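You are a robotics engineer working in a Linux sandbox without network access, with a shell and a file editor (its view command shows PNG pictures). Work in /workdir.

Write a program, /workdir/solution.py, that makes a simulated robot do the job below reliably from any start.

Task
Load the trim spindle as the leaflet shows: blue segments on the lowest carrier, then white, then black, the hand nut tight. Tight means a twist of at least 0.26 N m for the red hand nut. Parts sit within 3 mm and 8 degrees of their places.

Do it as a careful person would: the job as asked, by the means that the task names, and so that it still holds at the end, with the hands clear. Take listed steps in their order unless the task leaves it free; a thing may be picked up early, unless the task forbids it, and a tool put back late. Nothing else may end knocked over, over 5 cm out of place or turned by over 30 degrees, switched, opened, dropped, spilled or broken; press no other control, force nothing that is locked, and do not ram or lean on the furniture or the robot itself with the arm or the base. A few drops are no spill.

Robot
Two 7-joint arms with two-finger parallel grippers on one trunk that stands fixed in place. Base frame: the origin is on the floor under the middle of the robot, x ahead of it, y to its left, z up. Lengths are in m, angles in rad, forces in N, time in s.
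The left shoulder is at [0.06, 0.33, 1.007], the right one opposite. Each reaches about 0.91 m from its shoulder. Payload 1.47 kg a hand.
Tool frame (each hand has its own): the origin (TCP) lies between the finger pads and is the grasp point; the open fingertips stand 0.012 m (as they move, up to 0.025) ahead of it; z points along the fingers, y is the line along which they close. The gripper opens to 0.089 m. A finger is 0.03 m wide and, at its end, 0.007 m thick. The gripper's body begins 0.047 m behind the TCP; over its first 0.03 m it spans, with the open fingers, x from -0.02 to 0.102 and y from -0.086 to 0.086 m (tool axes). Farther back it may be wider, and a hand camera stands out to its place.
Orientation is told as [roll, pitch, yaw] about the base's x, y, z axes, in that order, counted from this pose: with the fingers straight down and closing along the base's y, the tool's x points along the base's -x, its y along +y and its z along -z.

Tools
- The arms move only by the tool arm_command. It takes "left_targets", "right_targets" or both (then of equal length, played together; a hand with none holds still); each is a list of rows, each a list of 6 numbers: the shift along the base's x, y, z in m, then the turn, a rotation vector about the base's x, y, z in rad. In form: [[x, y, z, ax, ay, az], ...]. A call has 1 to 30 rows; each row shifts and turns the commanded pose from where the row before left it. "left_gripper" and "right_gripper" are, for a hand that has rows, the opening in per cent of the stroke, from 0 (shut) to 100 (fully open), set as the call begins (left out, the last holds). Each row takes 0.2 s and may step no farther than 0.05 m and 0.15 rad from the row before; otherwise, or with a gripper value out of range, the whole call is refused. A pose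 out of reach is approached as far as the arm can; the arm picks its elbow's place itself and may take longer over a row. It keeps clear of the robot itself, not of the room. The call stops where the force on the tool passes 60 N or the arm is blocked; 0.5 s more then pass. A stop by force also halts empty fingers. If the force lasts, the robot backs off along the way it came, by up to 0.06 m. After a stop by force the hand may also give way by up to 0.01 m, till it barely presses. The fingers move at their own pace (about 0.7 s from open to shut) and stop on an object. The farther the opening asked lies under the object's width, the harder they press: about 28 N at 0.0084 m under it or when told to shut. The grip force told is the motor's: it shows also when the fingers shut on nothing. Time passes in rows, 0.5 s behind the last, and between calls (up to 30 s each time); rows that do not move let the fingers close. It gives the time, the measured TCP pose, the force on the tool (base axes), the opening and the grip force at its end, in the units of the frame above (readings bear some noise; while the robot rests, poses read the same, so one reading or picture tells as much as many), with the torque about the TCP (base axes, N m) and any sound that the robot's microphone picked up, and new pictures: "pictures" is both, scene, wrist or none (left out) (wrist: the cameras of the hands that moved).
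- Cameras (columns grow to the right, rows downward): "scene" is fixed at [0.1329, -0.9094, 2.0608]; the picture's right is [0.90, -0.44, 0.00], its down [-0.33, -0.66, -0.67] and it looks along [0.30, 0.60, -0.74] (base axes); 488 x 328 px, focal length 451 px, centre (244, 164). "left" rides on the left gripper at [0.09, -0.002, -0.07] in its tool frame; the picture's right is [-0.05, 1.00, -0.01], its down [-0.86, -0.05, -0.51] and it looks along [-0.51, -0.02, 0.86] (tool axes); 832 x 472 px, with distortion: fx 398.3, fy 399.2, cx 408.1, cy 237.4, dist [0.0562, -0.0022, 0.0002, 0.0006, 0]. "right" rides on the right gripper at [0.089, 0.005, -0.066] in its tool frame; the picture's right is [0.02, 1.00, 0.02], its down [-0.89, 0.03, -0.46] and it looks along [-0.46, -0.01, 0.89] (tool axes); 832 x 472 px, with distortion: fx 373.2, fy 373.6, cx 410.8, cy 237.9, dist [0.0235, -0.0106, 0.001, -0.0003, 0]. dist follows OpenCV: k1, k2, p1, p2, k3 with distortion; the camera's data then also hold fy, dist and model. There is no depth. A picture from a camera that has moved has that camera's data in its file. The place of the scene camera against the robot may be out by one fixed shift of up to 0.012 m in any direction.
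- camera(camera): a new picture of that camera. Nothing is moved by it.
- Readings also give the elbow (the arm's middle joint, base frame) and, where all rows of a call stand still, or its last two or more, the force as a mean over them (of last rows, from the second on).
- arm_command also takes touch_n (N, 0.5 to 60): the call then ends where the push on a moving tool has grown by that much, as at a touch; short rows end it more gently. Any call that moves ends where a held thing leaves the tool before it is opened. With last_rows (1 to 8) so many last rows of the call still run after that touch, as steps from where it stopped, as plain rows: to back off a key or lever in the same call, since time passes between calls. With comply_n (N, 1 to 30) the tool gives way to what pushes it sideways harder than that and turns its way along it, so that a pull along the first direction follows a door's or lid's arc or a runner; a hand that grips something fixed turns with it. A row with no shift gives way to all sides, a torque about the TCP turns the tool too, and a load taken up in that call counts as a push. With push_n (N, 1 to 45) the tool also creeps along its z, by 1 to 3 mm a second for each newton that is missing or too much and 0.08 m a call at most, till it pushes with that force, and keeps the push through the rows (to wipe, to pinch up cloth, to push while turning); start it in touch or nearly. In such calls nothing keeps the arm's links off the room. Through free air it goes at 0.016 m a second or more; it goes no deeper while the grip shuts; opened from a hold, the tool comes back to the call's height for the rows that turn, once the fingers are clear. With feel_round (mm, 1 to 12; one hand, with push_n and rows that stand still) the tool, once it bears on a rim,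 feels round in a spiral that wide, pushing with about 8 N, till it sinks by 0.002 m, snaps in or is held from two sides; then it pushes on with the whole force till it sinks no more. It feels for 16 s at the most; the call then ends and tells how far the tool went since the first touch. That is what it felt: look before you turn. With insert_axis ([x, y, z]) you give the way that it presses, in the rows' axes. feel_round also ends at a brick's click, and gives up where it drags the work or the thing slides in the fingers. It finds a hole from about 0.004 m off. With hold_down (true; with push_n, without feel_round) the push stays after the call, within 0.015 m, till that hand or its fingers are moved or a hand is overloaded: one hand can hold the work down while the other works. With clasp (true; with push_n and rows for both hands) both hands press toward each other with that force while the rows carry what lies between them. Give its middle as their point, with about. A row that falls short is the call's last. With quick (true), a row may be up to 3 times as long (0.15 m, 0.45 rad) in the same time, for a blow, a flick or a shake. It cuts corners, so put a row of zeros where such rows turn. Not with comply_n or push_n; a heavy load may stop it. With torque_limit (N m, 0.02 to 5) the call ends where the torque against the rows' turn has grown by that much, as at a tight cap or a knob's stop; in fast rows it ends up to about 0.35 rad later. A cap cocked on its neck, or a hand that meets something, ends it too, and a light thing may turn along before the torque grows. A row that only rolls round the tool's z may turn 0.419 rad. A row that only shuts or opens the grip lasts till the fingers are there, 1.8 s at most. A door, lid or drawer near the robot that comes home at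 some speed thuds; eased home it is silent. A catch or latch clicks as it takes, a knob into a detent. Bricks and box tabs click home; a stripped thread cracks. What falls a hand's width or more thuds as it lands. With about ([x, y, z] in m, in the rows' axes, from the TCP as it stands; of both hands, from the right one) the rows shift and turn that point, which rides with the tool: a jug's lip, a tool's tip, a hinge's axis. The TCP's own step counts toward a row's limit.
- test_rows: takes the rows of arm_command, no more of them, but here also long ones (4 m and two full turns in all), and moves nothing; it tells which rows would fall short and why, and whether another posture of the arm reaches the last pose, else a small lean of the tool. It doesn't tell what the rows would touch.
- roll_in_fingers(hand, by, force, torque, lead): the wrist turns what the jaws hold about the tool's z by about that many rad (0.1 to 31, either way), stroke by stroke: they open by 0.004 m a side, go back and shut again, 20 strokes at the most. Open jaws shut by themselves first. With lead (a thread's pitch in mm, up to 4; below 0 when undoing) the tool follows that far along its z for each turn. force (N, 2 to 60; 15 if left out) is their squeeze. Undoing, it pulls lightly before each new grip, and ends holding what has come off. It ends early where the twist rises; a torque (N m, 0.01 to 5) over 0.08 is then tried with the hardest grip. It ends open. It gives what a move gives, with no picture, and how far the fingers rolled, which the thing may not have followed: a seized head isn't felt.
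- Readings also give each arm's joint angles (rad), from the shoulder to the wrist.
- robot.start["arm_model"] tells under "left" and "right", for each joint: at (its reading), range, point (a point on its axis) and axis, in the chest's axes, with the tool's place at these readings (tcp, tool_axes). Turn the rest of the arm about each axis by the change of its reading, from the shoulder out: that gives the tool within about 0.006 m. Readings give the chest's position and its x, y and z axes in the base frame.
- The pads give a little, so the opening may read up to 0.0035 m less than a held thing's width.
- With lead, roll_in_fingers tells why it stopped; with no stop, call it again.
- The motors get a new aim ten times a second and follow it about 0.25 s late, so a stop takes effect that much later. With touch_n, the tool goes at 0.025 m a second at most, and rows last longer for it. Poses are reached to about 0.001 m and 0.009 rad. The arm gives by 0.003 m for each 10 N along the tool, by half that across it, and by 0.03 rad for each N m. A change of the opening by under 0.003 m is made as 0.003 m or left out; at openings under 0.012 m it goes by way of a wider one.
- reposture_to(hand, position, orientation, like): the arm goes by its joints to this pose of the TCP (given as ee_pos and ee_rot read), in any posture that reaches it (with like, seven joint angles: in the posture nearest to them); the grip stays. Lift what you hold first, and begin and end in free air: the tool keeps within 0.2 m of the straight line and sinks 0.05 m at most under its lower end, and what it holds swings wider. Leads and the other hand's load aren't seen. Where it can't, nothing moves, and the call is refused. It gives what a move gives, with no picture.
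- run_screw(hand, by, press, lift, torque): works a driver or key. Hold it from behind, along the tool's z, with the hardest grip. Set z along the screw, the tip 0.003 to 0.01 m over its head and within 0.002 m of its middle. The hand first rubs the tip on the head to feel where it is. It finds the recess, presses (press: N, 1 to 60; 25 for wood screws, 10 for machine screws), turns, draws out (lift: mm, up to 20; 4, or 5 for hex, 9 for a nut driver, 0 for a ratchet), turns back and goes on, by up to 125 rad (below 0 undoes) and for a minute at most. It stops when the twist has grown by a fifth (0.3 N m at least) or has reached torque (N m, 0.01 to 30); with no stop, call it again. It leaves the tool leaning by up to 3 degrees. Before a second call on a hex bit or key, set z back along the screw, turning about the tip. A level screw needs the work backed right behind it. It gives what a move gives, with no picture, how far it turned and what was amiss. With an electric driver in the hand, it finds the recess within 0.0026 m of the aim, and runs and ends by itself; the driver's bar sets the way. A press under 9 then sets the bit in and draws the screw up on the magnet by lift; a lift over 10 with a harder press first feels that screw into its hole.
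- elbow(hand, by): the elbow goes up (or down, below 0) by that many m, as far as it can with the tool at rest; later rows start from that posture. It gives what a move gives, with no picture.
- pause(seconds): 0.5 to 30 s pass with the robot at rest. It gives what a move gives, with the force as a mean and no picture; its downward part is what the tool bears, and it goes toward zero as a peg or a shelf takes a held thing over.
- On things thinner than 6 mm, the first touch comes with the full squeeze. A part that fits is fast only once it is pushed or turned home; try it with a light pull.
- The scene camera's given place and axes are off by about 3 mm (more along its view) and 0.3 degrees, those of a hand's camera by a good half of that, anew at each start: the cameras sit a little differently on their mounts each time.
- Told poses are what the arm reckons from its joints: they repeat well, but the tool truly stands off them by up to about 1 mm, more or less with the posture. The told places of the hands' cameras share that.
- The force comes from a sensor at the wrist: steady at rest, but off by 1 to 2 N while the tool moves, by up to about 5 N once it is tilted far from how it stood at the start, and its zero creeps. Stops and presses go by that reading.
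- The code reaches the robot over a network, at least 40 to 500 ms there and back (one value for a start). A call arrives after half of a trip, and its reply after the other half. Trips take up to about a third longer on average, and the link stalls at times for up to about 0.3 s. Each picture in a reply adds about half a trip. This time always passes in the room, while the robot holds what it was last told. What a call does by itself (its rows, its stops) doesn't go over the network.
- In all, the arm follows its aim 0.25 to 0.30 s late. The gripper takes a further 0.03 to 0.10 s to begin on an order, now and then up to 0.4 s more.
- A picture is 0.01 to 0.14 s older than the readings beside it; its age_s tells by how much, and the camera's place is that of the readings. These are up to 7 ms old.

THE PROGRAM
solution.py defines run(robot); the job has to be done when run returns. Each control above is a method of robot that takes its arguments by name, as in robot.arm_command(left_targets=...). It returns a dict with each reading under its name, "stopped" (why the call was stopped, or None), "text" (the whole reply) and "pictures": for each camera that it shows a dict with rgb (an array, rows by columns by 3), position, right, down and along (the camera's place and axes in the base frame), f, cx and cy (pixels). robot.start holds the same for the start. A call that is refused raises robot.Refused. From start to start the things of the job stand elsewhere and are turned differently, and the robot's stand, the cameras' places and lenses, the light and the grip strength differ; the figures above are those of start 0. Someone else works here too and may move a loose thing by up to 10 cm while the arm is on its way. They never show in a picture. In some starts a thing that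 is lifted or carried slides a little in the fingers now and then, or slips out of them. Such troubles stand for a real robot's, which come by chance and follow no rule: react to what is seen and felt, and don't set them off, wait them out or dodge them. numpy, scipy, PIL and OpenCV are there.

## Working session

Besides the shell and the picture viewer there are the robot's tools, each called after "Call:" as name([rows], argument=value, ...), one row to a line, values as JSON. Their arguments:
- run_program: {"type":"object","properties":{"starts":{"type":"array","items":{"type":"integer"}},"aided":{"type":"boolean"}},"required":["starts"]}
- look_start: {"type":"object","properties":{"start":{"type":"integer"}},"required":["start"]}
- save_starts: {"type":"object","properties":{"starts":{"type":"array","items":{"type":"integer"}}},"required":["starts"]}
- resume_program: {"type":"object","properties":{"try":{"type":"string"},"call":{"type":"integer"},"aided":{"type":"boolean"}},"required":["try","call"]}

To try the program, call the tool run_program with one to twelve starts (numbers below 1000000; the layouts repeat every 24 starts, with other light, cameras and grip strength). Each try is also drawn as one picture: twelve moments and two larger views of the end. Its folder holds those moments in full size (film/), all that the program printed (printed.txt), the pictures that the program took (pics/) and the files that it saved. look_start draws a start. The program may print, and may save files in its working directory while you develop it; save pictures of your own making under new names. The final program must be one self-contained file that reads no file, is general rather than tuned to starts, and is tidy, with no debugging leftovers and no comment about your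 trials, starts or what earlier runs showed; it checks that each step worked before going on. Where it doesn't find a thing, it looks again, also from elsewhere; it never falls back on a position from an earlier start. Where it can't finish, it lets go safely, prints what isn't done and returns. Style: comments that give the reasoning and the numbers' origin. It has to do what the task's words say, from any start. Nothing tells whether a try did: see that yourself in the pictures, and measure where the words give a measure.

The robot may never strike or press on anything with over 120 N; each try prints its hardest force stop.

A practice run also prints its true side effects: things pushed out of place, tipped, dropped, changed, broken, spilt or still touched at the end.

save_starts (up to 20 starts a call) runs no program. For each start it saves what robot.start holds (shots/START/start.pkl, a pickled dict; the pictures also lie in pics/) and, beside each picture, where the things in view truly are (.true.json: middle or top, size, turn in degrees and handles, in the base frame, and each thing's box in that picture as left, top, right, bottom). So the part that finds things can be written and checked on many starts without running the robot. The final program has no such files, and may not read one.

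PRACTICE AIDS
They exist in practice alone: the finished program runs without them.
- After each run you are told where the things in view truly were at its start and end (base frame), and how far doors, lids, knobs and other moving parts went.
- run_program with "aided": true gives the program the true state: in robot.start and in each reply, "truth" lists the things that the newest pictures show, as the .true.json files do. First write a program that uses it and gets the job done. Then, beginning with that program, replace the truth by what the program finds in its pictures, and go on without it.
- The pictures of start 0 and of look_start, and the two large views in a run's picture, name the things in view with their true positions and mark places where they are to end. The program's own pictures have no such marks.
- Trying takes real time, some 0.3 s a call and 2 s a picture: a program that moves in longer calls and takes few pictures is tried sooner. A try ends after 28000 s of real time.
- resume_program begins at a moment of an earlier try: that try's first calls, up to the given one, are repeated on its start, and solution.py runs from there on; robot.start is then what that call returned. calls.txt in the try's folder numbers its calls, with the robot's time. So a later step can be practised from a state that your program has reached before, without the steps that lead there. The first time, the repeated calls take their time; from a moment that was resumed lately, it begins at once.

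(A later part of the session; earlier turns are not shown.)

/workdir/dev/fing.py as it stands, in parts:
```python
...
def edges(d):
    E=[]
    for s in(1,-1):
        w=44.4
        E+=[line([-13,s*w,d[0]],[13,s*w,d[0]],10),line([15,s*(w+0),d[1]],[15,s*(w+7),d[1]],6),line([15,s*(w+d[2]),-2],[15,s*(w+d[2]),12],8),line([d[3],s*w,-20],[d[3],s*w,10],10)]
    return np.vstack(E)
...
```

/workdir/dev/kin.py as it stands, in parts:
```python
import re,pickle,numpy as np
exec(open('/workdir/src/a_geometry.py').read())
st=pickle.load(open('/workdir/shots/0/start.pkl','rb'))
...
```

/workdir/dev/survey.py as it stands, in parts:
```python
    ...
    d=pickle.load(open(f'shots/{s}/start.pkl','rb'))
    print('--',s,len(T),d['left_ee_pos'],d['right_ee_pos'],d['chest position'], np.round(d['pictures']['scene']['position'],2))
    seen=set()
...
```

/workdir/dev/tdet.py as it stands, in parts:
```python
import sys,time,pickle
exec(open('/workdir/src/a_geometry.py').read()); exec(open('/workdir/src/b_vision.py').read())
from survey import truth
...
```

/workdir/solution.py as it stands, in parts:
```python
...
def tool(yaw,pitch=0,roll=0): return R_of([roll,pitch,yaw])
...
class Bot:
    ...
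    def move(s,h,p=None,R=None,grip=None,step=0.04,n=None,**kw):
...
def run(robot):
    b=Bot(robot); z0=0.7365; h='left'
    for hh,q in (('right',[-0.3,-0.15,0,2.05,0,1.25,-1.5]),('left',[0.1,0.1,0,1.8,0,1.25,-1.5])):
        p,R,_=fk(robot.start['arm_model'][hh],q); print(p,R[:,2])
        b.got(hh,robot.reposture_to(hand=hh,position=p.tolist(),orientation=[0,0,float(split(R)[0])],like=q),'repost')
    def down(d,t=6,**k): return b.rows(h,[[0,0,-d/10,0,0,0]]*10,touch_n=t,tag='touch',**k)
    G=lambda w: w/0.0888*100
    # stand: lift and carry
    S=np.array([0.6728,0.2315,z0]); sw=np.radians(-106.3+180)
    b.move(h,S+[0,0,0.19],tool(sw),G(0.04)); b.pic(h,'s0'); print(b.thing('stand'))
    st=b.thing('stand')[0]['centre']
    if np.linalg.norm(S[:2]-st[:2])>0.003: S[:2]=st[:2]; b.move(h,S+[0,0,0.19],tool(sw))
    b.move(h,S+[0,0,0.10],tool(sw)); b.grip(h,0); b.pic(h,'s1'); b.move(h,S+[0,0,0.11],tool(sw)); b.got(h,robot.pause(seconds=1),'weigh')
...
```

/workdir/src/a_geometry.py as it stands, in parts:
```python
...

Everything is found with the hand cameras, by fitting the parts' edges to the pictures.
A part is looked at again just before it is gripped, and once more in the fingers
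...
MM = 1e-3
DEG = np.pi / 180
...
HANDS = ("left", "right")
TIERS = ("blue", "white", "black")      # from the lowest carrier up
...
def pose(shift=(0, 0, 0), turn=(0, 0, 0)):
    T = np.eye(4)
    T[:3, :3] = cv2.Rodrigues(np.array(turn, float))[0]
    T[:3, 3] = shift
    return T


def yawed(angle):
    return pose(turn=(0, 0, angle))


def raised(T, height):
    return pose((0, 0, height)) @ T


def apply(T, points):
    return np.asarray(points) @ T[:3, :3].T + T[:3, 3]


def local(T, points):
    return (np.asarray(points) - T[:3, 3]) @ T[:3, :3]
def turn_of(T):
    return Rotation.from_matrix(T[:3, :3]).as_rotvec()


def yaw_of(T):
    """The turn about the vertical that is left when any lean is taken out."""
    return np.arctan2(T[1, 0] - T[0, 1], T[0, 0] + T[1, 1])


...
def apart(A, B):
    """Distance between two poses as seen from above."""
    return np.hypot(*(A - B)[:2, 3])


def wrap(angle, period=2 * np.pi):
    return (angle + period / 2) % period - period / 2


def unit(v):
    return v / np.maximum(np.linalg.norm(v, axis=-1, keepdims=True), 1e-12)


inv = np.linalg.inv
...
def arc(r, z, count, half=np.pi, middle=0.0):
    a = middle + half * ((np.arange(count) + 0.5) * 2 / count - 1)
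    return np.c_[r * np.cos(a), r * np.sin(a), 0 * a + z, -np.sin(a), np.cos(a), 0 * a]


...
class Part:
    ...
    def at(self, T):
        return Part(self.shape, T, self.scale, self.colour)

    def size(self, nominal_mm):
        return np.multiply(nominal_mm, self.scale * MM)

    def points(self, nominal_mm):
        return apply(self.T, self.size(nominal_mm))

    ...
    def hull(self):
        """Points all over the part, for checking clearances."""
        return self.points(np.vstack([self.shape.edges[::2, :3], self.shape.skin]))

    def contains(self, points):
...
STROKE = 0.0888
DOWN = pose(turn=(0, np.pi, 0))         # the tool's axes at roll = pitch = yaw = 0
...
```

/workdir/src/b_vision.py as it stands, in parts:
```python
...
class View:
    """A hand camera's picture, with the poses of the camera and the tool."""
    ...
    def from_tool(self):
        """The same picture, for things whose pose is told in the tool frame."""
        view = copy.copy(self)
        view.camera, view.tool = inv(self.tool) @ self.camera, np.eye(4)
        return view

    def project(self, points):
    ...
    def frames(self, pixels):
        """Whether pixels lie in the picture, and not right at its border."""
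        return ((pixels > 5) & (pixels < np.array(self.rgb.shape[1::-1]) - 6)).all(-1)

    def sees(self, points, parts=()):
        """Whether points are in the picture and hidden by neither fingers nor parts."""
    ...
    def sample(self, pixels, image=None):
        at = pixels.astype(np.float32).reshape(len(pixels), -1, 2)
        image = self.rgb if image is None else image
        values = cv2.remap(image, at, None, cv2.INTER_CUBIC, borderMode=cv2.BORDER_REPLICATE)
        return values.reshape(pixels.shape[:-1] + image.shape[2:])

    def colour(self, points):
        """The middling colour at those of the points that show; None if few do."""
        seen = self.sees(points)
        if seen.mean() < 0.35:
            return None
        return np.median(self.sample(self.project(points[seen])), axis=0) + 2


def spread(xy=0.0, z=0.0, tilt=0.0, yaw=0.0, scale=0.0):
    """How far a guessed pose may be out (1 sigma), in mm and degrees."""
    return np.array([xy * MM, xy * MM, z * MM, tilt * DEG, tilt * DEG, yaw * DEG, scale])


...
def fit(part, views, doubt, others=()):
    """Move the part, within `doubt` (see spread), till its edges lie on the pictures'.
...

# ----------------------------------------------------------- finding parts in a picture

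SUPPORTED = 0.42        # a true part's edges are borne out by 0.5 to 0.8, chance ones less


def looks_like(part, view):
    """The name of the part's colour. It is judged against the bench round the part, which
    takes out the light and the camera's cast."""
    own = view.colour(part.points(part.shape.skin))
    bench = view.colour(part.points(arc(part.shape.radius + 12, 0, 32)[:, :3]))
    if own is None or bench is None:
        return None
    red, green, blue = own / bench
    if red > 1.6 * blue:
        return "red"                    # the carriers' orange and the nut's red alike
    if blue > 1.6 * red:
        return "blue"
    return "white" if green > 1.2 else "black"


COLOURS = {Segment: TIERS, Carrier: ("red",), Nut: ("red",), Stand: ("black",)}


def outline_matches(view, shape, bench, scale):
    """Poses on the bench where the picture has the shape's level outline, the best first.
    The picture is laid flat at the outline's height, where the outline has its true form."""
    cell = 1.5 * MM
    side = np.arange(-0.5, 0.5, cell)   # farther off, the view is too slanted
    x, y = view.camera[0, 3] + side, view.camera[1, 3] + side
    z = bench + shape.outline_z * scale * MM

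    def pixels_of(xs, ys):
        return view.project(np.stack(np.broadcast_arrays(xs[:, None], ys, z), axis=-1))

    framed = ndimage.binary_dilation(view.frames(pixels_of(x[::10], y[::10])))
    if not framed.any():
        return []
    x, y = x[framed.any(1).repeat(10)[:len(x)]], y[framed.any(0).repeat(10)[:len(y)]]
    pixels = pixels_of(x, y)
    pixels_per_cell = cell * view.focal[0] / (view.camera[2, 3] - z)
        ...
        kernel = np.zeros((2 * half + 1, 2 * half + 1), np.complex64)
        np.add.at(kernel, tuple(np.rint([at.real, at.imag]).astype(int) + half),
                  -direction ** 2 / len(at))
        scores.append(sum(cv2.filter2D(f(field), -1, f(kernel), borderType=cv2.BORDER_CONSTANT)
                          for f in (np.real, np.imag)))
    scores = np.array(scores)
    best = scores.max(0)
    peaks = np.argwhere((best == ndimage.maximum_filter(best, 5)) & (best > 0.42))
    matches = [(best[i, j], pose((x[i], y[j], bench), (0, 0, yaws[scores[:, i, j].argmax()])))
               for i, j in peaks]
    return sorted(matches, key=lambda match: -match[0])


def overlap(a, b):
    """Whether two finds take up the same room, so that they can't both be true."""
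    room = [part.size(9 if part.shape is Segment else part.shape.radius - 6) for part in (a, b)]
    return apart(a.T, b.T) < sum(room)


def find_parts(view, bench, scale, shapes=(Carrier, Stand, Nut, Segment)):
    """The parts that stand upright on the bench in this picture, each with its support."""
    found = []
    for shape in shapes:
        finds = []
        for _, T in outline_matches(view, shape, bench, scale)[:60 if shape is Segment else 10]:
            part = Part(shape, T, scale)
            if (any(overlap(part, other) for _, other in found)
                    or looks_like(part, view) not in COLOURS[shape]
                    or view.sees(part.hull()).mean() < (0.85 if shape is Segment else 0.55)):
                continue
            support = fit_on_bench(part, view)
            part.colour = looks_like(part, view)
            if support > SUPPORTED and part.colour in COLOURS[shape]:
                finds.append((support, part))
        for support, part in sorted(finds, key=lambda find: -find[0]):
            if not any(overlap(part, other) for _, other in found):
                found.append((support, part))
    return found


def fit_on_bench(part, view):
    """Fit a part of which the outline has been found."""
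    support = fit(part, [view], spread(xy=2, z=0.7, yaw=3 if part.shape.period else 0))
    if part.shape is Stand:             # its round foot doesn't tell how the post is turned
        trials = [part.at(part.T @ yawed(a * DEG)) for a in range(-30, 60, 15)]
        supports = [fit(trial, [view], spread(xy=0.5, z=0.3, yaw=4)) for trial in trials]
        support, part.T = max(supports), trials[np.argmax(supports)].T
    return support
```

```bash
cd /workdir && grep -n "touch\|feel\|roll" runs/006_start0/printed.txt | sed -E 's/ q \[[^]]*\]//' | cut -c1-260
```

```text
16:touch l [0.626, 0.2, 0.8393] [-0.003, 0.002, 0.611] F [0.0, 0.3, -13.9] T [-0.05, 0.0, 0.0] w 0.012 28.4  
35:touch l [0.6262, 0.1996, 0.8523] [-0.002, 0.0, 2.185] F [0.1, -0.7, -0.6] T [0.08, 0.0, 0.01] w 0.0296 27.8  
36:touch l [0.6266, 0.1996, 0.8137] [-0.002, 0.002, 2.185] F [-1.3, 0.8, 0.7] T [-0.07, -0.02, -0.01] w 0.0296 27.6 stopped in row 7 (left hand): the force on the tool changed by as much as was asked; the commanded pose now lies on the row's line, as far along
55:touch l [0.5831, 0.1698, 0.7846] [-0.009, -0.147, 0.612] F [-0.3, 0.5, 0.5] T [-0.04, 0.0, -0.01] w 0.0 21.8 stopped in row 7 (left hand): the force on the tool changed by as much as was asked; the commanded pose now lies on the row's line, as far along as 
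75:touch l [0.6265, 0.1993, 0.8739] [0.003, -0.003, 2.176] F [0.1, -0.1, -0.6] T [0.02, 0.02, 0.0] w 0.0296 27.6 stopped in row 8 (left hand): the force on the tool changed by as much as was asked; the commanded pose now lies on the row's line, as far along as
76:feel l [0.625, 0.1998, 0.8169] [-0.007, 0.009, 2.201] F [-1.5, 0.2, 0.6] T [-0.05, 0.02, 0.0] w 0.0296 28.0 stopped in row 2 (left hand): it sank and bears again, or is held from two sides; the commanded pose is now the measured one {'left_mean force': [-1.
77:touch l [0.6251, 0.1997, 0.8169] [-0.009, 0.009, 2.199] F [-0.2, 0.6, 0.4] T [-0.05, 0.01, 0.0] w 0.0296 28.0 stopped in row 9 (left hand): the force on the tool changed by as much as was asked; the commanded pose now lies on the row's line, as far along as
96:touch l [0.6544, 0.1599, 0.8131] [0.0, -0.002, 2.187] F [0.2, 0.1, 1.0] T [-0.01, 0.06, 0.01] w 0.062 28.0 stopped in row 10 (left hand): the force on the tool changed by as much as was asked; the commanded pose now lies on the row's line, as far along as t
116:touch l [0.6256, 0.1998, 0.8739] [-0.003, 0.002, 2.176] F [-0.7, 0.3, 0.0] T [-0.03, 0.08, 0.02] w 0.0296 27.7 stopped in row 8 (left hand): the force on the tool changed by as much as was asked; the commanded pose now lies on the row's line, as far along 
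117:feel l [0.625, 0.2002, 0.847] [-0.004, 0.005, 2.187] F [-0.3, -0.4, 0.7] T [0.04, -0.02, 0.01] w 0.0296 27.9 stopped in row 2 (left hand): it sank and bears again, or is held from two sides; the commanded pose is now the measured one {'left_mean force': [-
118:touch l [0.625, 0.2002, 0.847] [-0.002, 0.004, 2.185] F [-0.3, -0.4, 0.9] T [0.07, 0.0, 0.0] w 0.0296 28.0 stopped in row 10 (left hand): the force on the tool changed by as much as was asked; the commanded pose now lies on the row's line, as far along as 
137:touch l [0.6669, 0.2285, 0.8458] [-0.004, 0.005, -2.529] F [0.0, 0.4, 1.0] T [-0.04, 0.02, 0.02] w 0.0 22.2 stopped in row 8 (left hand): the force on the tool changed by as much as was asked; the commanded pose now lies on the row's line, as far along as 
157:touch r [0.5399, 0.0619, 0.7685] [0.0, 0.002, -0.99] F [0.1, 0.2, 0.7] T [-0.06, 0.06, 0.01] w 0.0376 27.6 stopped in row 10 (right hand): the force on the tool changed by as much as was asked; the commanded pose now lies on the row's line, as far along as
165:touch r [0.5802, -0.1102, 0.7608] [0.0, -0.005, -0.997] F [-0.3, 0.1, 1.7] T [-0.03, 0.03, 0.02] w 0.0884 0.0 stopped in row 6 (right hand): the force on the tool changed by as much as was asked; the commanded pose now lies on the row's line, as far along 
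172:touch r [0.5807, -0.1104, 0.7648] [0.005, -0.007, -1.0] F [0.6, -0.1, 1.1] T [-0.04, 0.03, -0.02] w 0.0765 0.0 stopped in row 5 (right hand): the force on the tool changed by as much as was asked; the commanded pose now lies on the row's line, as far along
179:touch r [0.5815, -0.1101, 0.7611] [0.002, 0.002, -1.002] F [0.2, 0.4, 1.0] T [-0.08, 0.06, 0.0] w 0.0624 0.1 stopped in row 5 (right hand): the force on the tool changed by as much as was asked; the commanded pose now lies on the row's line, as far along a
186:touch r [0.5807, -0.1099, 0.7591] [-0.002, 0.0, -1.002] F [0.4, 0.5, 0.3] T [-0.06, 0.02, -0.01] w 0.0456 0.4 stopped in row 6 (right hand): the force on the tool changed by as much as was asked; the commanded pose now lies on the row's line, as far along 
193:touch r [0.5795, -0.1097, 0.7608] [-0.003, 0.0, -1.002] F [0.4, 0.5, 0.6] T [-0.09, 0.08, 0.0] w 0.0304 0.0 stopped in row 5 (right hand): the force on the tool changed by as much as was asked; the commanded pose now lies on the row's line, as far along as
200:touch r [0.5805, -0.1102, 0.7609] [0.0, 0.0, -1.0] F [0.8, 0.7, 0.5] T [-0.06, 0.12, 0.0] w 0.0116 0.0 stopped in row 5 (right hand): the force on the tool changed by as much as was asked; the commanded pose now lies on the row's line, as far along as the 
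214:touch l [0.626, 0.1993, 0.8911] [-0.004, -0.002, 1.503] F [-0.4, -0.1, 0.3] T [-0.01, 0.02, 0.01] w 0.0372 27.9 stopped in row 8 (left hand): the force on the tool changed by as much as was asked; the commanded pose now lies on the row's line, as far along
215:feel l [0.6251, 0.199, 0.8847] [-0.002, -0.002, 1.503] F [-0.2, 0.4, 0.4] T [-0.06, -0.02, 0.0] w 0.0372 27.9 stopped in row 2 (left hand): it sank and bears again, or is held from two sides; the commanded pose is now the measured one {'left_mean force': [
216:roll l [0.6248, 0.2, 0.8826] [-0.005, 0.007, 0.096] F [0.3, 0.3, 0.2] T [-0.05, 0.06, 0.0] w 0.0552 0.0  {'left_mean force': [0.32, 0.19, 0.13], 'right_mean force': [0.45, 0.51, 0.22], 'stops so far': '1, the hardest at 99 N', 'fingers rolled': 17.104, 'st
218:roll l [0.6249, 0.2, 0.8809] [0.009, 0.007, 1.288] F [0.4, 0.2, -0.1] T [-0.04, 0.09, 0.0] w 0.0555 0.2 the twist at the wrist rose to the torque asked for {'left_mean force': [0.55, 0.22, -0.15], 'right_mean force': [0.52, 0.02, 0.11], 'stops so far': '1,
242:fingers rolled: 15.167
```

```bash
cd /workdir && python - <<'E'
s=open('src/b_vision.py').read()
i=s.index('# ----------------------------------------------------------- finding parts in a picture')
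j=s.index('def outline_matches'); k=s.index('def overlap')
new1='''# ----------------------------------------------------------- finding parts in a picture

SUPPORTED = 0.4         # a true part's edges are borne out by 0.5 to 0.8, chance ones less
COLOURS = {Segment: TIERS, Carrier: ("red",), Nut: ("red",), Stand: ("black",)}


def bare_bench(view, known):
    """Where the picture shows bare bench, as an image of 0 and 1: the even stretches that
    take in points known to be bare, and have their colour but for shadows."""
    known = view.project(known)
    columns, rows = known[view.frames(known)].astype(int).T
    if len(rows) < 20:
        return np.zeros(view.rgb.shape[:2], np.float32)
    shade = np.log(cv2.GaussianBlur(view.rgb, (0, 0), 1.3) + 10)
    slope = np.linalg.norm(np.hypot(*np.gradient(shade, axis=(0, 1))), axis=2)
    shade -= np.median(shade[rows, columns], axis=0)
    even = ((slope < max(0.02, 3 * np.median(slope[rows, columns])))
            & (np.ptp(shade, axis=2) < 0.16) & (abs(shade[..., 1] + 0.15) < 0.55))
    labels, _ = ndimage.label(ndimage.binary_opening(even, iterations=2))
    share = np.bincount(labels[rows, columns], minlength=labels.max() + 1) / len(rows)
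    return ((share > 0.04)[labels] & (labels > 0)).astype(np.float32)


def looks_like(part, view):
    """The name of the part's colour. It is judged against the bench round the part, which
    takes out the light and the camera's cast."""
    own = view.colour(part.points(part.shape.skin))
    bench = view.colour(part.surround())
    if own is None or bench is None:
        return None
    red, green, blue = own / bench
    if red > 1.6 * blue:
        return "red"                    # the carriers' orange and the nut's red alike
    if blue > 1.6 * red:
        return "blue"
    return "white" if green > 1.2 else "black"


'''
new2='''def overlap(a, b):
    """Whether two finds take up the same room, so that they can't both be true."""
    room = [part.size(9 if part.shape is Segment else part.shape.radius - 6) for part in (a, b)]
    return apart(a.T, b.T) < sum(room)


def find_parts(view, bare, bench, scale):
    """The parts that stand upright on the bench in this picture. Each has bare bench round
    much of it, which the drawings on the leaflet have not."""
    found = []
    for shape in (Carrier, Stand, Nut, Segment):
        finds = []
        for T in outline_matches(view, shape, bench, scale)[:150 if shape is Segment else 20]:
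            part = Part(shape, T, scale)
            if (view.share(bare, part.surround()) < 0.3
                    or any(overlap(part, other) for other in found)
                    or looks_like(part, view) not in COLOURS[shape]
                    or view.sees(part.hull()).mean() < (0.85 if shape is Segment else 0.55)):
                continue
            support = fit_upright(part, view)
            part.colour = looks_like(part, view)
            if support > SUPPORTED and part.colour in COLOURS[shape]:
                finds.append((support, part))
        for _, part in sorted(finds, key=lambda find: -find[0]):
            if not any(overlap(part, other) for other in found):
                found.append(part)
    return found


def fit_upright(part, view):
    """Fit a part of which the outline has been found."""
    support = fit(part, [view], spread(xy=2, yaw=3 if part.shape.period else 0))
    if part.shape is Stand:             # its round foot doesn't tell how the post is turned
        trials = [part.at(part.T @ yawed(a * DEG)) for a in range(-30, 60, 15)]
        supports = [fit(trial, [view], spread(xy=0.5, yaw=4)) for trial in trials]
        support, part.T = max(supports), trials[np.argmax(supports)].T
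    return support
'''
mid=s[j:k].replace('''    matches = [(best[i, j], pose((x[i], y[j], bench), (0, 0, yaws[scores[:, i, j].argmax()])))
               for i, j in peaks]
    return sorted(matches, key=lambda match: -match[0])''','''    return [pose((x[i], y[j], bench), (0, 0, yaws[scores[:, i, j].argmax()]))
            for i, j in sorted(peaks, key=lambda peak: -best[tuple(peak)])]''')
head=s[:i].replace('''    def colour(self, points):''','''    def share(self, mask, points):
        """The share of the points that fall on a mask of the picture."""
        pixels = self.project(points)
        return (self.frames(pixels) & (self.sample(pixels, mask) > 0.5)).mean()

    def colour(self, points):''')
open('src/b_vision.py','w').write(head+new1+mid+new2)

s=open('src/a_geometry.py').read()
s=s.replace('''        return self.points(np.vstack([self.shape.edges[::2, :3], self.shape.skin]))
''','''        return self.points(np.vstack([self.shape.edges[:, :3], self.shape.skin]))

    def surround(self):
        """A ring of points on the bench, a finger's breadth out from the part."""
        return self.points(arc(self.shape.radius + 12, 0, 48)[:, :3])
''')
s=s.replace('''def raised(T, height):
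    return pose((0, 0, height)) @ T
''','''def raised(T, height):
    return pose((0, 0, height)) @ T


def at_height(T, z):
    T = T.copy()
    T[..., 2, 3] = z
    return T
''')
s=s.replace('''    return np.hypot(*(A - B)[:2, 3])''','''    return np.linalg.norm((A - B)[..., :2, 3], axis=-1)''')
open('src/a_geometry.py','w').write(s)
E
cat > src/c_arm.py <<'E'
# ---------------------------------------------------------------------------- the arms
# From the robot's arm model: shoulder to elbow, elbow to wrist, the angle between that
# line and the forearm's own axis, and the wrist's place behind and beside the TCP.
UPPER_ARM, FOREARM, FOREARM_KINK = 0.2976, 0.3511, 0.2227
WRIST_BEHIND, WRIST_BESIDE = 0.2468, 0.076
EASY_REACH, FULL_REACH = 0.628, 0.644       # shoulder to wrist; the straight arm is 0.649
ROLL_RANGE = 2.75       # the last joint's 3.05, less 0.3 for where the arm puts its elbow
HOME_JOINTS = [0, -0.7, 0, 2.5, 0, 1.2, 0]  # drawn in, the elbow up, every twist at mid range
STILL = [0.0] * 6


class Setback(Exception):
    """A step went wrong. Things are then looked at afresh, and the rest is planned anew."""


class Hand:
    def __init__(self, robot, name):
        self.robot, self.name, self.reading = robot, name, robot.start
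        self.shoulder = np.add(robot.start["chest position"],
                               robot.start["arm_model"][name]["point"][0])
        self.camera_errors = []
        self.held = None                # the part in the fingers, posed in the tool frame
        self.parked = False

    def read(self, what):
        return self.reading[f"{self.name}_{what}"]

    @property
    def T(self):
        turn = Rotation.from_euler("xyz", self.read("ee_rot")).as_rotvec()
        return pose(self.read("ee_pos"), turn) @ DOWN

    def posture(self, T):
        """For tool poses, with the elbow up: the wrist's place, the forearm's direction, and
        the last joint's roll, which is 0 with the camera turned away from the shoulder."""
        x, z = T[..., :3, 0], T[..., :3, 2]
        behind = T[..., :3, 3] - WRIST_BEHIND * z - self.shoulder
        forearm = unit(behind * (1, 1, 0))
        for _ in range(4):              # wrist and forearm depend on each other
            beside = unit(np.cross(z, np.cross(forearm, z)))
            wrist = behind - WRIST_BESIDE * beside
            span = np.linalg.norm(wrist, axis=-1, keepdims=True)
            cosine = (span ** 2 + FOREARM ** 2 - UPPER_ARM ** 2) / (2 * span * FOREARM)
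            rise = np.arcsin(wrist[..., 2:] / span) - np.arccos(cosine.clip(-1, 1)) - FOREARM_KINK
            forearm = unit(wrist * (1, 1, 0)) * np.cos(rise) + np.sin(rise) * (0, 0, 1)
        roll = np.arctan2((np.cross(x, beside) * z).sum(-1), (x * beside).sum(-1))
        return wrist + self.shoulder, forearm, roll

    def reaches(self, T, reach=EASY_REACH):
        """Whether tool poses are in reach, with the wrist bent by 20 degrees or more: a
        straight wrist has to flip over for the smallest sideways move."""
        wrist, forearm, roll = self.posture(T)
        return ((np.linalg.norm(wrist - self.shoulder, axis=-1) < reach)
                & ((forearm * T[..., :3, 2]).sum(-1) < np.cos(20 * DEG))
                & (abs(roll) < ROLL_RANGE))

    def way(self, A, B, pace=0.04):
        """Poses on the straight way from A to B, a row apart. The tool turns that way round
        which keeps the last joint off its stops."""
        yaws = [yaw_of(T @ DOWN) for T in (A, B)]
        leans = [turn_of(T @ DOWN @ yawed(-yaw)) for T, yaw in zip((A, B), yaws)]
        roll = self.posture(B)[2] - self.posture(A)[2]
        turn = roll + wrap(yaws[1] - yaws[0] - roll)
        shift, lean = (B - A)[:3, 3], leans[1] - leans[0]
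        count = 1 + int(max(np.linalg.norm(shift) / pace,
                            (abs(turn) + np.linalg.norm(lean)) / 0.14))
        return [pose(A[:3, 3] + t * shift, leans[0] + t * lean) @ yawed(yaws[0] + t * turn) @ DOWN
                for t in np.linspace(0, 1, count + 1)[1:]]

    def command(self, rows, opening=None, **options):
        """Play rows. Returns why they stopped early, if they did."""
        if opening is not None:
            options[f"{self.name}_gripper"] = float(min(100 * opening / STROKE, 100))
        for first in range(0, len(rows), 30):
            options[f"{self.name}_targets"] = np.array(rows[first:first + 30], float).tolist()
            self.reading, self.parked = self.robot.arm_command(**options), False
            if self.reading["stopped"]:
                break
        if self.held and "left the tool" in (self.reading["stopped"] or ""):
            part, self.held = self.held, None
            raise Setback(f"the {part} slipped out of the fingers")
        return self.reading["stopped"]

    def go(self, *corners, pace=0.04, **options):
        """Go by straight lines through these poses. Returns whether a touch ended it."""
        poses = [self.T]
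        for corner in corners:          # the arm lags by a row, so it rests at each corner
            poses += self.way(poses[-1], corner, pace) + [corner, corner]
        rows = [[*(B - A)[:3, 3], *turn_of(B @ inv(A))] for A, B in zip(poses, poses[1:-2])]
        stopped = self.command(rows, **options)
        if stopped and "touch_n" not in options:
            raise Setback(f"the {self.name} arm {stopped}")
        miss = inv(corners[-1]) @ self.T
        if not stopped and (np.linalg.norm(miss[:3, 3]) > 8 * MM
                            or np.linalg.norm(turn_of(miss)) > 4 * DEG):
            raise Setback(f"the {self.name} arm fell short")
        return bool(stopped)

    def jaws(self, opening):
        self.command([STILL], opening)

    def park(self):
        """Draw the arm in before its shoulder, out of the other's way. Going there by the
        joints also brings the elbow back up, away from the wall beside the bench."""
        if not self.parked:
            self.reading = self.robot.reposture_to(
                hand=self.name, position=(self.shoulder + (0.28, 0, 0.03)).tolist(),
                orientation=[0, 0, np.pi], like=HOME_JOINTS)
            self.parked = True

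    def look(self):
        """A picture from this hand. The camera's told place is out by a few mm; where the
        fully open fingertips show in the pictures tells by how much."""
        picture = self.robot.camera(camera=self.name)["pictures"][self.name]
        camera = pose(picture["position"])
        camera[:3, :3] = np.transpose([picture[axis] for axis in ("right", "down", "along")])
        view = View(picture, camera, self.T, self.read("width"))
        if view.opening > STROKE - MM and len(self.camera_errors) < 12:
            tips = Part(Fingertips, np.eye(4), 1)
            if fit(tips, [view.from_tool()], spread(xy=2, z=2)) > 0.6:
                self.camera_errors.append(tips.T[:3, 3])
        if self.camera_errors:
            camera[:3, 3] -= view.tool[:3, :3] @ np.median(self.camera_errors, axis=0)
        return view

    def looking_down(self, x, y, z):
        """The tool pose that puts the camera at this point, looking straight down. On its
        mount it is turned by 30 degrees toward the fingers."""
        return pose((x, y, z), (0, -30 * DEG, 0)) @ yawed(np.pi) @ DOWN @ pose((-0.09, 0, 0.07))
E
cat > dev/survey_run.py <<'E'
import pickle
def run(robot):
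    hands=[Hand(robot,n) for n in HANDS]; n=0
    for h in hands:
        h.park(); print(h.name,h.read('ee_pos'),h.read('joint angles'),h.reading['stopped'])
    for h,pts in zip(hands,([(0.6,0.32),(0.76,0.32),(0.76,0.08),(0.6,0.08)],[(0.6,-0.08),(0.76,-0.08),(0.7,-0.28),(0.58,-0.28)])):
        for x,y in pts:
            h.go(h.looking_down(x,y,0.74+0.40)); v=h.look(); print(h.read('joint angles'),h.read('elbow'),np.round(np.array(h.camera_errors[-1:])*1e3,1))
            v.rgb=v.rgb.astype(np.float16); pickle.dump(v.__dict__,open(f'v{n}.pkl','wb')); n+=1
        h.park()
E
cat src/a_geometry.py <(echo; echo) src/b_vision.py <(echo; echo) src/c_arm.py dev/survey_run.py > solution.py; python -c "import solution"
```

```text
(no output)
```

Call:
run_program(starts=[4,21])

```text
start 4: the program ran to its end; ended at 33 s after 20 calls; force stops 0; side effects: none; picture: runs/008_start4/film.png
truly, at the start (base frame, m): spindle stand middle [0.665, -0.011, 0.798], turned -113.0 degrees; trim carrier middle [0.619, 0.128, 0.747], turned -103.0 degrees; blue trim segment middle [0.659, -0.225, 0.737], turned 94.0 degrees; blue trim segment middle [0.512, -0.36, 0.737], turned 67.0 degrees; blue trim segment middle [0.679, -0.138, 0.737], turned -68.0 degrees; blue trim segment middle [0.772, -0.121, 0.737], turned -89.0 degrees; trim carrier middle [0.761, 0.167, 0.747], turned -85.0 degrees; white trim segment middle [0.519, -0.236, 0.737], turned -97.0 degrees; white trim segment middle [0.621, -0.23, 0.737], turned -101.0 degrees; white trim segment middle [0.636, -0.378, 0.737], turned 76.0 degrees; white trim segment middle [0.552, -0.122, 0.737], turned -102.0 degrees; trim carrier middle [0.711, 0.32, 0.747], turned -101.0 degrees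; black trim segment middle [0.598, -0.324, 0.737], turned 51.0 degrees; black trim segment middle [0.555, 0.006, 0.737], turned -132.0 degrees; black trim segment middle [0.744, -0.226, 0.737], turned -100.0 degrees; black trim segment middle [0.819, -0.302, 0.737], turned -50.0 degrees
truly, at the end (base frame, m): spindle stand middle [0.665, -0.011, 0.798], turned -113.0 degrees; trim carrier middle [0.619, 0.128, 0.747], turned -103.0 degrees; blue trim segment middle [0.659, -0.225, 0.737], turned 94.0 degrees; blue trim segment middle [0.512, -0.36, 0.737], turned 67.0 degrees; blue trim segment middle [0.679, -0.138, 0.737], turned -68.0 degrees; blue trim segment middle [0.772, -0.121, 0.737], turned -89.0 degrees; trim carrier middle [0.761, 0.167, 0.747], turned -85.0 degrees; white trim segment middle [0.519, -0.236, 0.737], turned -97.0 degrees; white trim segment middle [0.621, -0.23, 0.737], turned -101.0 degrees; white trim segment middle [0.552, -0.122, 0.737], turned -102.0 degrees; trim carrier middle [0.711, 0.32, 0.747], turned -101.0 degrees; black trim segment middle [0.598, -0.324, 0.737], turned 51.0 degrees; black trim segment middle [0.555, 0.006, 0.737], turned -132.0 degrees; black trim segment middle [0.744, -0.226, 0.737], turned -100.0 degrees; black trim segment middle [0.819, -0.302, 0.737], turned -50.0 degrees; red hand nut middle [0.608, -0.12, 0.741], turned -81.0 degrees
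left [0.3399, 0.3304, 1.0369] [-0.009, -0.696, 0.003, 2.438, 0.005, 1.396, -0.003] None
right [0.3399, -0.3295, 1.0373] [0.005, -0.691, -0.003, 2.433, -0.002, 1.401, 0.0] None
[-0.01, -0.279, 0.033, 2.334, -0.012, 0.567, 0.028] [0.0302, 0.3278, 1.3031] [[-0.6  2.3  0.2]]
[-0.014, 0.25, 0.033, 1.74, -0.026, 0.628, 0.031] [0.1832, 0.33, 1.278] [[-0.5  2.5  1. ]]
[0.372, 0.438, 0.049, 1.454, -0.318, 0.784, 0.586] [0.2189, 0.2649, 1.2501] [[ 0.   2.4 -0.1]]
[0.454, -0.038, 0.086, 2.063, -0.405, 0.703, 0.798] [0.0949, 0.308, 1.302] [[-0.   2.2 -0.2]]
[0.005, -0.056, 0.52, 2.079, -0.37, 0.681, 0.768] [0.089, -0.304, 1.302] [[-0.8 -1.3  2.7]]
[0.079, 0.482, 0.447, 1.421, -0.557, 0.86, 0.71] [0.2361, -0.2939, 1.2448] [[-0.8 -1.4  2.5]]
[-0.323, 0.07, 0.429, 1.977, -0.145, 0.586, 0.197] [0.1312, -0.331, 1.2961] [[-0.7 -1.8  2.6]]
[-0.314, -0.372, 0.408, 2.395, 0.171, 0.569, -0.01] [0.008, -0.291, 1.2971] [[-0.6 -1.4  2.6]]

start 21: the program ran to its end; ended at 32 s after 20 calls; force stops 0; side effects: none; picture: runs/008_start21/film.png
truly, at the start (base frame, m): spindle stand middle [0.687, 0.233, 0.811], turned -64.0 degrees; trim carrier middle [0.559, 0.359, 0.764], turned -80.0 degrees; blue trim segment middle [0.569, -0.077, 0.755], turned -67.0 degrees; blue trim segment middle [0.546, 0.085, 0.755], turned -81.0 degrees; blue trim segment middle [0.874, -0.06, 0.755], turned 71.0 degrees; blue trim segment middle [0.717, -0.18, 0.755], turned -101.0 degrees; trim carrier middle [0.704, 0.37, 0.764], turned -102.0 degrees; white trim segment middle [0.556, 0.009, 0.755], turned -114.0 degrees; white trim segment middle [0.638, -0.155, 0.755], turned -117.0 degrees; white trim segment middle [0.722, 0.083, 0.755], turned 93.0 degrees; white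 trim segment middle [0.781, 0.022, 0.755], turned -126.0 degrees; trim carrier middle [0.651, 0.544, 0.764], turned -58.0 degrees; black trim segment middle [0.632, 0.066, 0.755], turned -95.0 degrees; black trim segment middle [0.669, -0.028, 0.755], turned -66.0 degrees; black trim segment middle [0.768, 0.105, 0.755], turned -85.0 degrees; black trim segment middle [0.704, -0.018, 0.755], turned -80.0 degrees
truly, at the end (base frame, m): spindle stand middle [0.687, 0.233, 0.811], turned -64.0 degrees; trim carrier middle [0.559, 0.359, 0.764], turned -80.0 degrees; blue trim segment middle [0.569, -0.077, 0.755], turned -67.0 degrees; blue trim segment middle [0.546, 0.085, 0.755], turned -81.0 degrees; blue trim segment middle [0.874, -0.06, 0.755], turned 71.0 degrees; blue trim segment middle [0.717, -0.18, 0.755], turned -101.0 degrees; trim carrier middle [0.704, 0.37, 0.764], turned -102.0 degrees; white trim segment middle [0.556, 0.009, 0.755], turned -114.0 degrees; white trim segment middle [0.638, -0.155, 0.755], turned -117.0 degrees; white trim segment middle [0.722, 0.083, 0.755], turned 93.0 degrees; white trim segment middle [0.781, 0.022, 0.755], turned -126.0 degrees; trim carrier middle [0.651, 0.544, 0.764], turned -58.0 degrees; black trim segment middle [0.632, 0.066, 0.755], turned -95.0 degrees; black trim segment middle [0.669, -0.028, 0.755], turned -66.0 degrees; black trim segment middle [0.768, 0.105, 0.755], turned -85.0 degrees; black trim segment middle [0.704, -0.018, 0.755], turned -80.0 degrees
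left [0.3397, 0.3305, 1.0367] [0.002, -0.693, -0.003, 2.436, -0.002, 1.398, -0.003] None
right [0.3397, -0.3295, 1.0372] [0.003, -0.696, 0.0, 2.438, -0.002, 1.398, 0.003] None
[0.0, -0.278, 0.023, 2.335, -0.014, 0.565, 0.035] [0.03, 0.329, 1.3029] [[ 1.1  2.  -0.4]]
[-0.003, 0.248, 0.023, 1.738, -0.031, 0.628, 0.04] [0.1832, 0.3288, 1.2781] [[ 1.3  2.3 -0.8]]
[0.375, 0.438, 0.045, 1.456, -0.311, 0.78, 0.583] [0.219, 0.265, 1.25] [[ 1.6  2.4 -1.2]]
[0.459, -0.047, 0.079, 2.073, -0.408, 0.693, 0.798] [0.092, 0.3088, 1.3022] [[ 1.1  2.2 -0.4]]
[0.009, -0.049, 0.518, 2.066, -0.365, 0.693, 0.763] [0.091, -0.3039, 1.3019] [[ 1.1 -1.   2.5]]
[0.075, 0.475, 0.445, 1.436, -0.553, 0.843, 0.71] [0.2342, -0.2941, 1.246] [[ 1.3 -1.   2.3]]
[-0.325, 0.066, 0.428, 1.981, -0.134, 0.579, 0.188] [0.1311, -0.331, 1.2961] [[ 1.3 -1.1  2.4]]
[-0.305, -0.37, 0.401, 2.391, 0.159, 0.576, -0.002] [0.0082, -0.2921, 1.298] [[ 1.3 -1.3  2.1]]
```

```bash
cd /workdir && sed -i 's/; print(.*$//' dev/survey_run.py && cat dev/survey_run.py && cat src/a_geometry.py <(echo; echo) src/b_vision.py <(echo; echo) src/c_arm.py dev/survey_run.py > solution.py; python -c "import solution"
```

```text
import pickle
def run(robot):
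    hands=[Hand(robot,n) for n in HANDS]; n=0
    for h in hands:
        h.park()
    for h,pts in zip(hands,([(0.6,0.32),(0.76,0.32),(0.76,0.08),(0.6,0.08)],[(0.6,-0.08),(0.76,-0.08),(0.7,-0.28),(0.58,-0.28)])):
        for x,y in pts:
            h.go(h.looking_down(x,y,0.74+0.40)); v=h.look()
            v.rgb=v.rgb.astype(np.float16); pickle.dump(v.__dict__,open(f'v{n}.pkl','wb')); n+=1
        h.park()
```

Call:
run_program(starts=[3,5,7,13,20,22], aided=true)

```text
start 3: the program ran to its end; ended at 31 s after 20 calls; force stops 0; side effects: none; picture: runs/009_start3/film.png
truly, at the start (base frame, m): spindle stand middle [0.733, 0.073, 0.795], turned -107.0 degrees; trim carrier middle [0.607, 0.204, 0.748], turned -100.0 degrees; blue trim segment middle [0.721, -0.312, 0.739], turned -84.0 degrees; blue trim segment middle [0.537, -0.296, 0.739], turned -78.0 degrees; blue trim segment middle [0.613, -0.301, 0.739], turned -53.0 degrees; blue trim segment middle [0.788, -0.314, 0.739], turned 117.0 degrees; trim carrier middle [0.766, 0.216, 0.748], turned -92.0 degrees; white trim segment middle [0.646, -0.048, 0.739], turned -97.0 degrees; white trim segment middle [0.558, -0.037, 0.739], turned 66.0 degrees; white trim segment middle [0.693, -0.163, 0.739], turned -62.0 degrees; white trim segment middle [0.589, -0.163, 0.739], turned 33.0 degrees; trim carrier middle [0.736, 0.373, 0.748], turned -102.0 degrees; black trim segment middle [0.531, -0.144, 0.739], turned -72.0 degrees; black trim segment middle [0.692, -0.098, 0.739], turned -67.0 degrees; black trim segment middle [0.769, -0.195, 0.739], turned -69.0 degrees; black trim segment middle [0.744, -0.091, 0.739], turned 58.0 degrees
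truly, at the end (base frame, m): spindle stand middle [0.733, 0.073, 0.795], turned -107.0 degrees; trim carrier middle [0.607, 0.204, 0.748], turned -100.0 degrees; blue trim segment middle [0.721, -0.312, 0.739], turned -84.0 degrees; blue trim segment middle [0.537, -0.296, 0.739], turned -78.0 degrees; blue trim segment middle [0.613, -0.301, 0.739], turned -53.0 degrees; blue trim segment middle [0.788, -0.314, 0.739], turned 117.0 degrees; trim carrier middle [0.766, 0.216, 0.748], turned -92.0 degrees; white trim segment middle [0.646, -0.048, 0.739], turned -97.0 degrees; white trim segment middle [0.558, -0.037, 0.739], turned 66.0 degrees; white trim segment middle [0.693, -0.163, 0.739], turned -62.0 degrees; white trim segment middle [0.589, -0.163, 0.739], turned 33.0 degrees; trim carrier middle [0.736, 0.373, 0.748], turned -102.0 degrees; black trim segment middle [0.531, -0.144, 0.739], turned -72.0 degrees; black trim segment middle [0.692, -0.098, 0.739], turned -67.0 degrees; black trim segment middle [0.769, -0.195, 0.739], turned -69.0 degrees; black trim segment middle [0.744, -0.091, 0.739], turned 58.0 degrees

start 5: the program ran to its end; ended at 32 s after 20 calls; force stops 0; side effects: none; picture: runs/009_start5/film.png
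truly, at the start (base frame, m): spindle stand middle [0.685, -0.061, 0.797], turned -97.0 degrees; trim carrier middle [0.634, 0.115, 0.749], turned -84.0 degrees; blue trim segment middle [0.542, -0.229, 0.739], turned 77.0 degrees; blue trim segment middle [0.566, -0.388, 0.739], turned -92.0 degrees; blue trim segment middle [0.688, -0.175, 0.739], turned -98.0 degrees; blue trim segment middle [0.726, -0.18, 0.739], turned -87.0 degrees; trim carrier middle [0.782, 0.118, 0.749], turned -106.0 degrees; white trim segment middle [0.534, -0.071, 0.739], turned 66.0 degrees; white trim segment middle [0.58, -0.261, 0.739], turned -97.0 degrees; white trim segment middle [0.643, -0.271, 0.739], turned -104.0 degrees; white trim segment middle [0.745, -0.402, 0.739], turned -73.0 degrees; trim carrier middle [0.822, 0.283, 0.749], turned -118.0 degrees; black trim segment middle [0.491, -0.274, 0.739], turned -108.0 degrees; black trim segment middle [0.624, -0.376, 0.739], turned 84.0 degrees; black trim segment middle [0.558, -0.14, 0.739], turned 78.0 degrees; black trim segment middle [0.718, -0.294, 0.739], turned -121.0 degrees
truly, at the end (base frame, m): spindle stand middle [0.685, -0.061, 0.797], turned -97.0 degrees; trim carrier middle [0.634, 0.115, 0.749], turned -84.0 degrees; blue trim segment middle [0.542, -0.229, 0.739], turned 77.0 degrees; blue trim segment middle [0.566, -0.388, 0.739], turned -92.0 degrees; blue trim segment middle [0.688, -0.175, 0.739], turned -98.0 degrees; blue trim segment middle [0.726, -0.18, 0.739], turned -87.0 degrees; trim carrier middle [0.782, 0.118, 0.749], turned -106.0 degrees; white trim segment middle [0.534, -0.071, 0.739], turned 66.0 degrees; white trim segment middle [0.58, -0.261, 0.739], turned -97.0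 degrees; white trim segment middle [0.643, -0.271, 0.739], turned -104.0 degrees; white trim segment middle [0.745, -0.402, 0.739], turned -73.0 degrees; trim carrier middle [0.822, 0.283, 0.749], turned -118.0 degrees; black trim segment middle [0.491, -0.274, 0.739], turned -108.0 degrees; black trim segment middle [0.624, -0.376, 0.739], turned 84.0 degrees; black trim segment middle [0.558, -0.14, 0.739], turned 78.0 degrees; black trim segment middle [0.718, -0.294, 0.739], turned -121.0 degrees

start 7: the program ran to its end; ended at 30 s after 20 calls; force stops 0; side effects: none; picture: runs/009_start7/film.png
truly, at the start (base frame, m): spindle stand middle [0.642, 0.295, 0.79], turned -75.0 degrees; trim carrier middle [0.479, 0.428, 0.746], turned -81.0 degrees; blue trim segment middle [0.664, 0.034, 0.737], turned -74.0 degrees; blue trim segment middle [0.718, -0.091, 0.737], turned -61.0 degrees; blue trim segment middle [0.666, 0.167, 0.737], turned -79.0 degrees; blue trim segment middle [0.787, 0.221, 0.737], turned -81.0 degrees; trim carrier middle [0.681, 0.433, 0.746], turned -82.0 degrees; white trim segment middle [0.612, 0.009, 0.737], turned -74.0 degrees; white trim segment middle [0.713, 0.032, 0.737], turned 106.0 degrees; white trim segment middle [0.741, -0.044, 0.737], turned 96.0 degrees; white trim segment middle [0.722, 0.166, 0.737], turned -77.0 degrees; trim carrier middle [0.616, 0.604, 0.746], turned -89.0 degrees; black trim segment middle [0.571, 0.078, 0.737], turned 133.0 degrees; black trim segment middle [0.623, 0.141, 0.737], turned -76.0 degrees; black trim segment middle [0.778, 0.051, 0.737], turned -50.0 degrees; black trim segment middle [0.564, 0.006, 0.737], turned 118.0 degrees
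truly, at the end (base frame, m): spindle stand middle [0.642, 0.295, 0.79], turned -75.0 degrees; trim carrier middle [0.479, 0.428, 0.746], turned -81.0 degrees; blue trim segment middle [0.664, 0.034, 0.737], turned -74.0 degrees; blue trim segment middle [0.718, -0.091, 0.737], turned -61.0 degrees; blue trim segment middle [0.666, 0.167, 0.737], turned -79.0 degrees; blue trim segment middle [0.787, 0.221, 0.737], turned -81.0 degrees; trim carrier middle [0.681, 0.433, 0.746], turned -82.0 degrees; white trim segment middle [0.612, 0.009, 0.737], turned -74.0 degrees; white trim segment middle [0.713, 0.032, 0.737], turned 106.0 degrees; white trim segment middle [0.741, -0.044, 0.737], turned 96.0 degrees; white trim segment middle [0.722, 0.166, 0.737], turned -77.0 degrees; trim carrier middle [0.616, 0.604, 0.746], turned -89.0 degrees; black trim segment middle [0.571, 0.078, 0.737], turned 133.0 degrees; black trim segment middle [0.623, 0.141, 0.737], turned -76.0 degrees; black trim segment middle [0.778, 0.051, 0.737], turned -50.0 degrees; black trim segment middle [0.564, 0.006, 0.737], turned 118.0 degrees

start 13: the program ran to its end; ended at 29 s after 20 calls; force stops 0; side effects: none; picture: runs/009_start13/film.png
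truly, at the start (base frame, m): spindle stand middle [0.719, 0.034, 0.792], turned -89.0 degrees; trim carrier middle [0.611, 0.182, 0.748], turned -112.0 degrees; blue trim segment middle [0.686, -0.085, 0.739], turned 72.0 degrees; blue trim segment middle [0.747, -0.351, 0.739], turned -72.0 degrees; blue trim segment middle [0.565, -0.172, 0.739], turned 99.0 degrees; blue trim segment middle [0.729, -0.135, 0.739], turned -67.0 degrees; trim carrier middle [0.748, 0.185, 0.748], turned -83.0 degrees; white trim segment middle [0.659, -0.295, 0.739], turned 66.0 degrees; white trim segment middle [0.564, 0.064, 0.739], turned -48.0 degrees; white trim segment middle [0.537, -0.251, 0.739], turned -97.0 degrees; white trim segment middle [0.717, -0.231, 0.739], turned -112.0 degrees; trim carrier middle [0.868, 0.315, 0.748], turned -96.0 degrees; black trim segment middle [0.627, -0.179, 0.739], turned -93.0 degrees; black trim segment middle [0.561, -0.331, 0.739], turned -73.0 degrees; black trim segment middle [0.488, -0.201, 0.739], turned 56.0 degrees; black trim segment middle [0.62, -0.086, 0.739], turned -87.0 degrees
truly, at the end (base frame, m): spindle stand middle [0.719, 0.034, 0.792], turned -89.0 degrees; trim carrier middle [0.611, 0.182, 0.748], turned -112.0 degrees; blue trim segment middle [0.686, -0.085, 0.739], turned 72.0 degrees; blue trim segment middle [0.747, -0.351, 0.739], turned -72.0 degrees; blue trim segment middle [0.565, -0.172, 0.739], turned 99.0 degrees; blue trim segment middle [0.729, -0.135, 0.739], turned -67.0 degrees; trim carrier middle [0.748, 0.185, 0.748], turned -83.0 degrees; white trim segment middle [0.659, -0.295, 0.739], turned 66.0 degrees; white trim segment middle [0.564, 0.064, 0.739], turned -48.0 degrees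; white trim segment middle [0.537, -0.251, 0.739], turned -97.0 degrees; white trim segment middle [0.717, -0.231, 0.739], turned -112.0 degrees; trim carrier middle [0.868, 0.315, 0.748], turned -96.0 degrees; black trim segment middle [0.627, -0.179, 0.739], turned -93.0 degrees; black trim segment middle [0.561, -0.331, 0.739], turned -73.0 degrees; black trim segment middle [0.488, -0.201, 0.739], turned 56.0 degrees; black trim segment middle [0.62, -0.086, 0.739], turned -87.0 degrees

start 20: the program ran to its end; ended at 35 s after 20 calls; force stops 0; side effects: none; picture: runs/009_start20/film.png
truly, at the start (base frame, m): spindle stand middle [0.746, 0.148, 0.804], turned -96.0 degrees; trim carrier middle [0.586, 0.261, 0.758], turned -95.0 degrees; blue trim segment middle [0.707, -0.218, 0.748], turned -81.0 degrees; blue trim segment middle [0.585, -0.12, 0.748], turned 110.0 degrees; blue trim segment middle [0.785, -0.059, 0.748], turned 80.0 degrees; blue trim segment middle [0.683, -0.077, 0.748], turned 115.0 degrees; trim carrier middle [0.748, 0.327, 0.758], turned -87.0 degrees; white trim segment middle [0.552, -0.211, 0.748], turned 70.0 degrees; white trim segment middle [0.642, 0.01, 0.748], turned -78.0 degrees; white trim segment middle [0.74, 0.037, 0.748], turned 114.0 degrees; white trim segment middle [0.694, 0.016, 0.748], turned 91.0 degrees; trim carrier middle [0.671, 0.466, 0.758], turned -74.0 degrees; black trim segment middle [0.661, -0.238, 0.748], turned 102.0 degrees; black trim segment middle [0.637, -0.087, 0.748], turned 94.0 degrees; black trim segment middle [0.581, 0.019, 0.748], turned -88.0 degrees; black trim segment middle [0.749, -0.187, 0.748], turned -106.0 degrees
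truly, at the end (base frame, m): spindle stand middle [0.746, 0.148, 0.804], turned -96.0 degrees; trim carrier middle [0.586, 0.261, 0.758], turned -95.0 degrees; blue trim segment middle [0.707, -0.218, 0.748], turned -81.0 degrees; blue trim segment middle [0.585, -0.12, 0.748], turned 110.0 degrees; blue trim segment middle [0.785, -0.059, 0.748], turned 80.0 degrees; blue trim segment middle [0.683, -0.077, 0.748], turned 115.0 degrees; trim carrier middle [0.748, 0.327, 0.758], turned -87.0 degrees; white trim segment middle [0.552, -0.211, 0.748], turned 70.0 degrees; white trim segment middle [0.642, 0.01, 0.748], turned -78.0 degrees; white trim segment middle [0.74, 0.037, 0.748], turned 114.0 degrees; white trim segment middle [0.694, 0.016, 0.748], turned 91.0 degrees; trim carrier middle [0.671, 0.466, 0.758], turned -74.0 degrees; black trim segment middle [0.661, -0.238, 0.748], turned 102.0 degrees; black trim segment middle [0.637, -0.087, 0.748], turned 94.0 degrees; black trim segment middle [0.581, 0.019, 0.748], turned -88.0 degrees; black trim segment middle [0.749, -0.187, 0.748], turned -106.0 degrees

start 22: the program ran to its end; ended at 31 s after 20 calls; force stops 0; side effects: none; picture: runs/009_start22/film.png
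truly, at the start (base frame, m): spindle stand middle [0.723, 0.206, 0.789], turned -88.0 degrees; trim carrier middle [0.58, 0.391, 0.746], turned -72.0 degrees; blue trim segment middle [0.57, 0.0, 0.737], turned -112.0 degrees; blue trim segment middle [0.729, -0.063, 0.737], turned -86.0 degrees; blue trim segment middle [0.713, 0.078, 0.737], turned -85.0 degrees; blue trim segment middle [0.751, 0.085, 0.737], turned -88.0 degrees; trim carrier middle [0.731, 0.388, 0.746], turned -82.0 degrees; white trim segment middle [0.574, -0.112, 0.737], turned -56.0 degrees; white trim segment middle [0.599, 0.065, 0.737], turned -86.0 degrees; white trim segment middle [0.671, -0.005, 0.737], turned -73.0 degrees; white trim segment middle [0.801, -0.101, 0.737], turned 61.0 degrees; trim carrier middle [0.683, 0.562, 0.746], turned -81.0 degrees; black trim segment middle [0.609, -0.019, 0.737], turned -95.0 degrees; black trim segment middle [0.632, -0.14, 0.737], turned -36.0 degrees; black trim segment middle [0.627, 0.123, 0.737], turned -67.0 degrees; black trim segment middle [0.815, 0.003, 0.737], turned 75.0 degrees
truly, at the end (base frame, m): spindle stand middle [0.723, 0.206, 0.789], turned -88.0 degrees; trim carrier middle [0.58, 0.391, 0.746], turned -72.0 degrees; blue trim segment middle [0.57, 0.0, 0.737], turned -112.0 degrees; blue trim segment middle [0.729, -0.063, 0.737], turned -86.0 degrees; blue trim segment middle [0.713, 0.078, 0.737], turned -85.0 degrees; blue trim segment middle [0.751, 0.085, 0.737], turned -88.0 degrees; trim carrier middle [0.731, 0.388, 0.746], turned -82.0 degrees; white trim segment middle [0.574, -0.112, 0.737], turned -56.0 degrees; white trim segment middle [0.599, 0.065, 0.737], turned -86.0 degrees; white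 trim segment middle [0.671, -0.005, 0.737], turned -73.0 degrees; white trim segment middle [0.801, -0.101, 0.737], turned 61.0 degrees; trim carrier middle [0.683, 0.562, 0.746], turned -81.0 degrees; black trim segment middle [0.609, -0.019, 0.737], turned -95.0 degrees; black trim segment middle [0.632, -0.14, 0.737], turned -36.0 degrees; black trim segment middle [0.627, 0.123, 0.737], turned -67.0 degrees; black trim segment middle [0.815, 0.003, 0.737], turned 75.0 degrees
```

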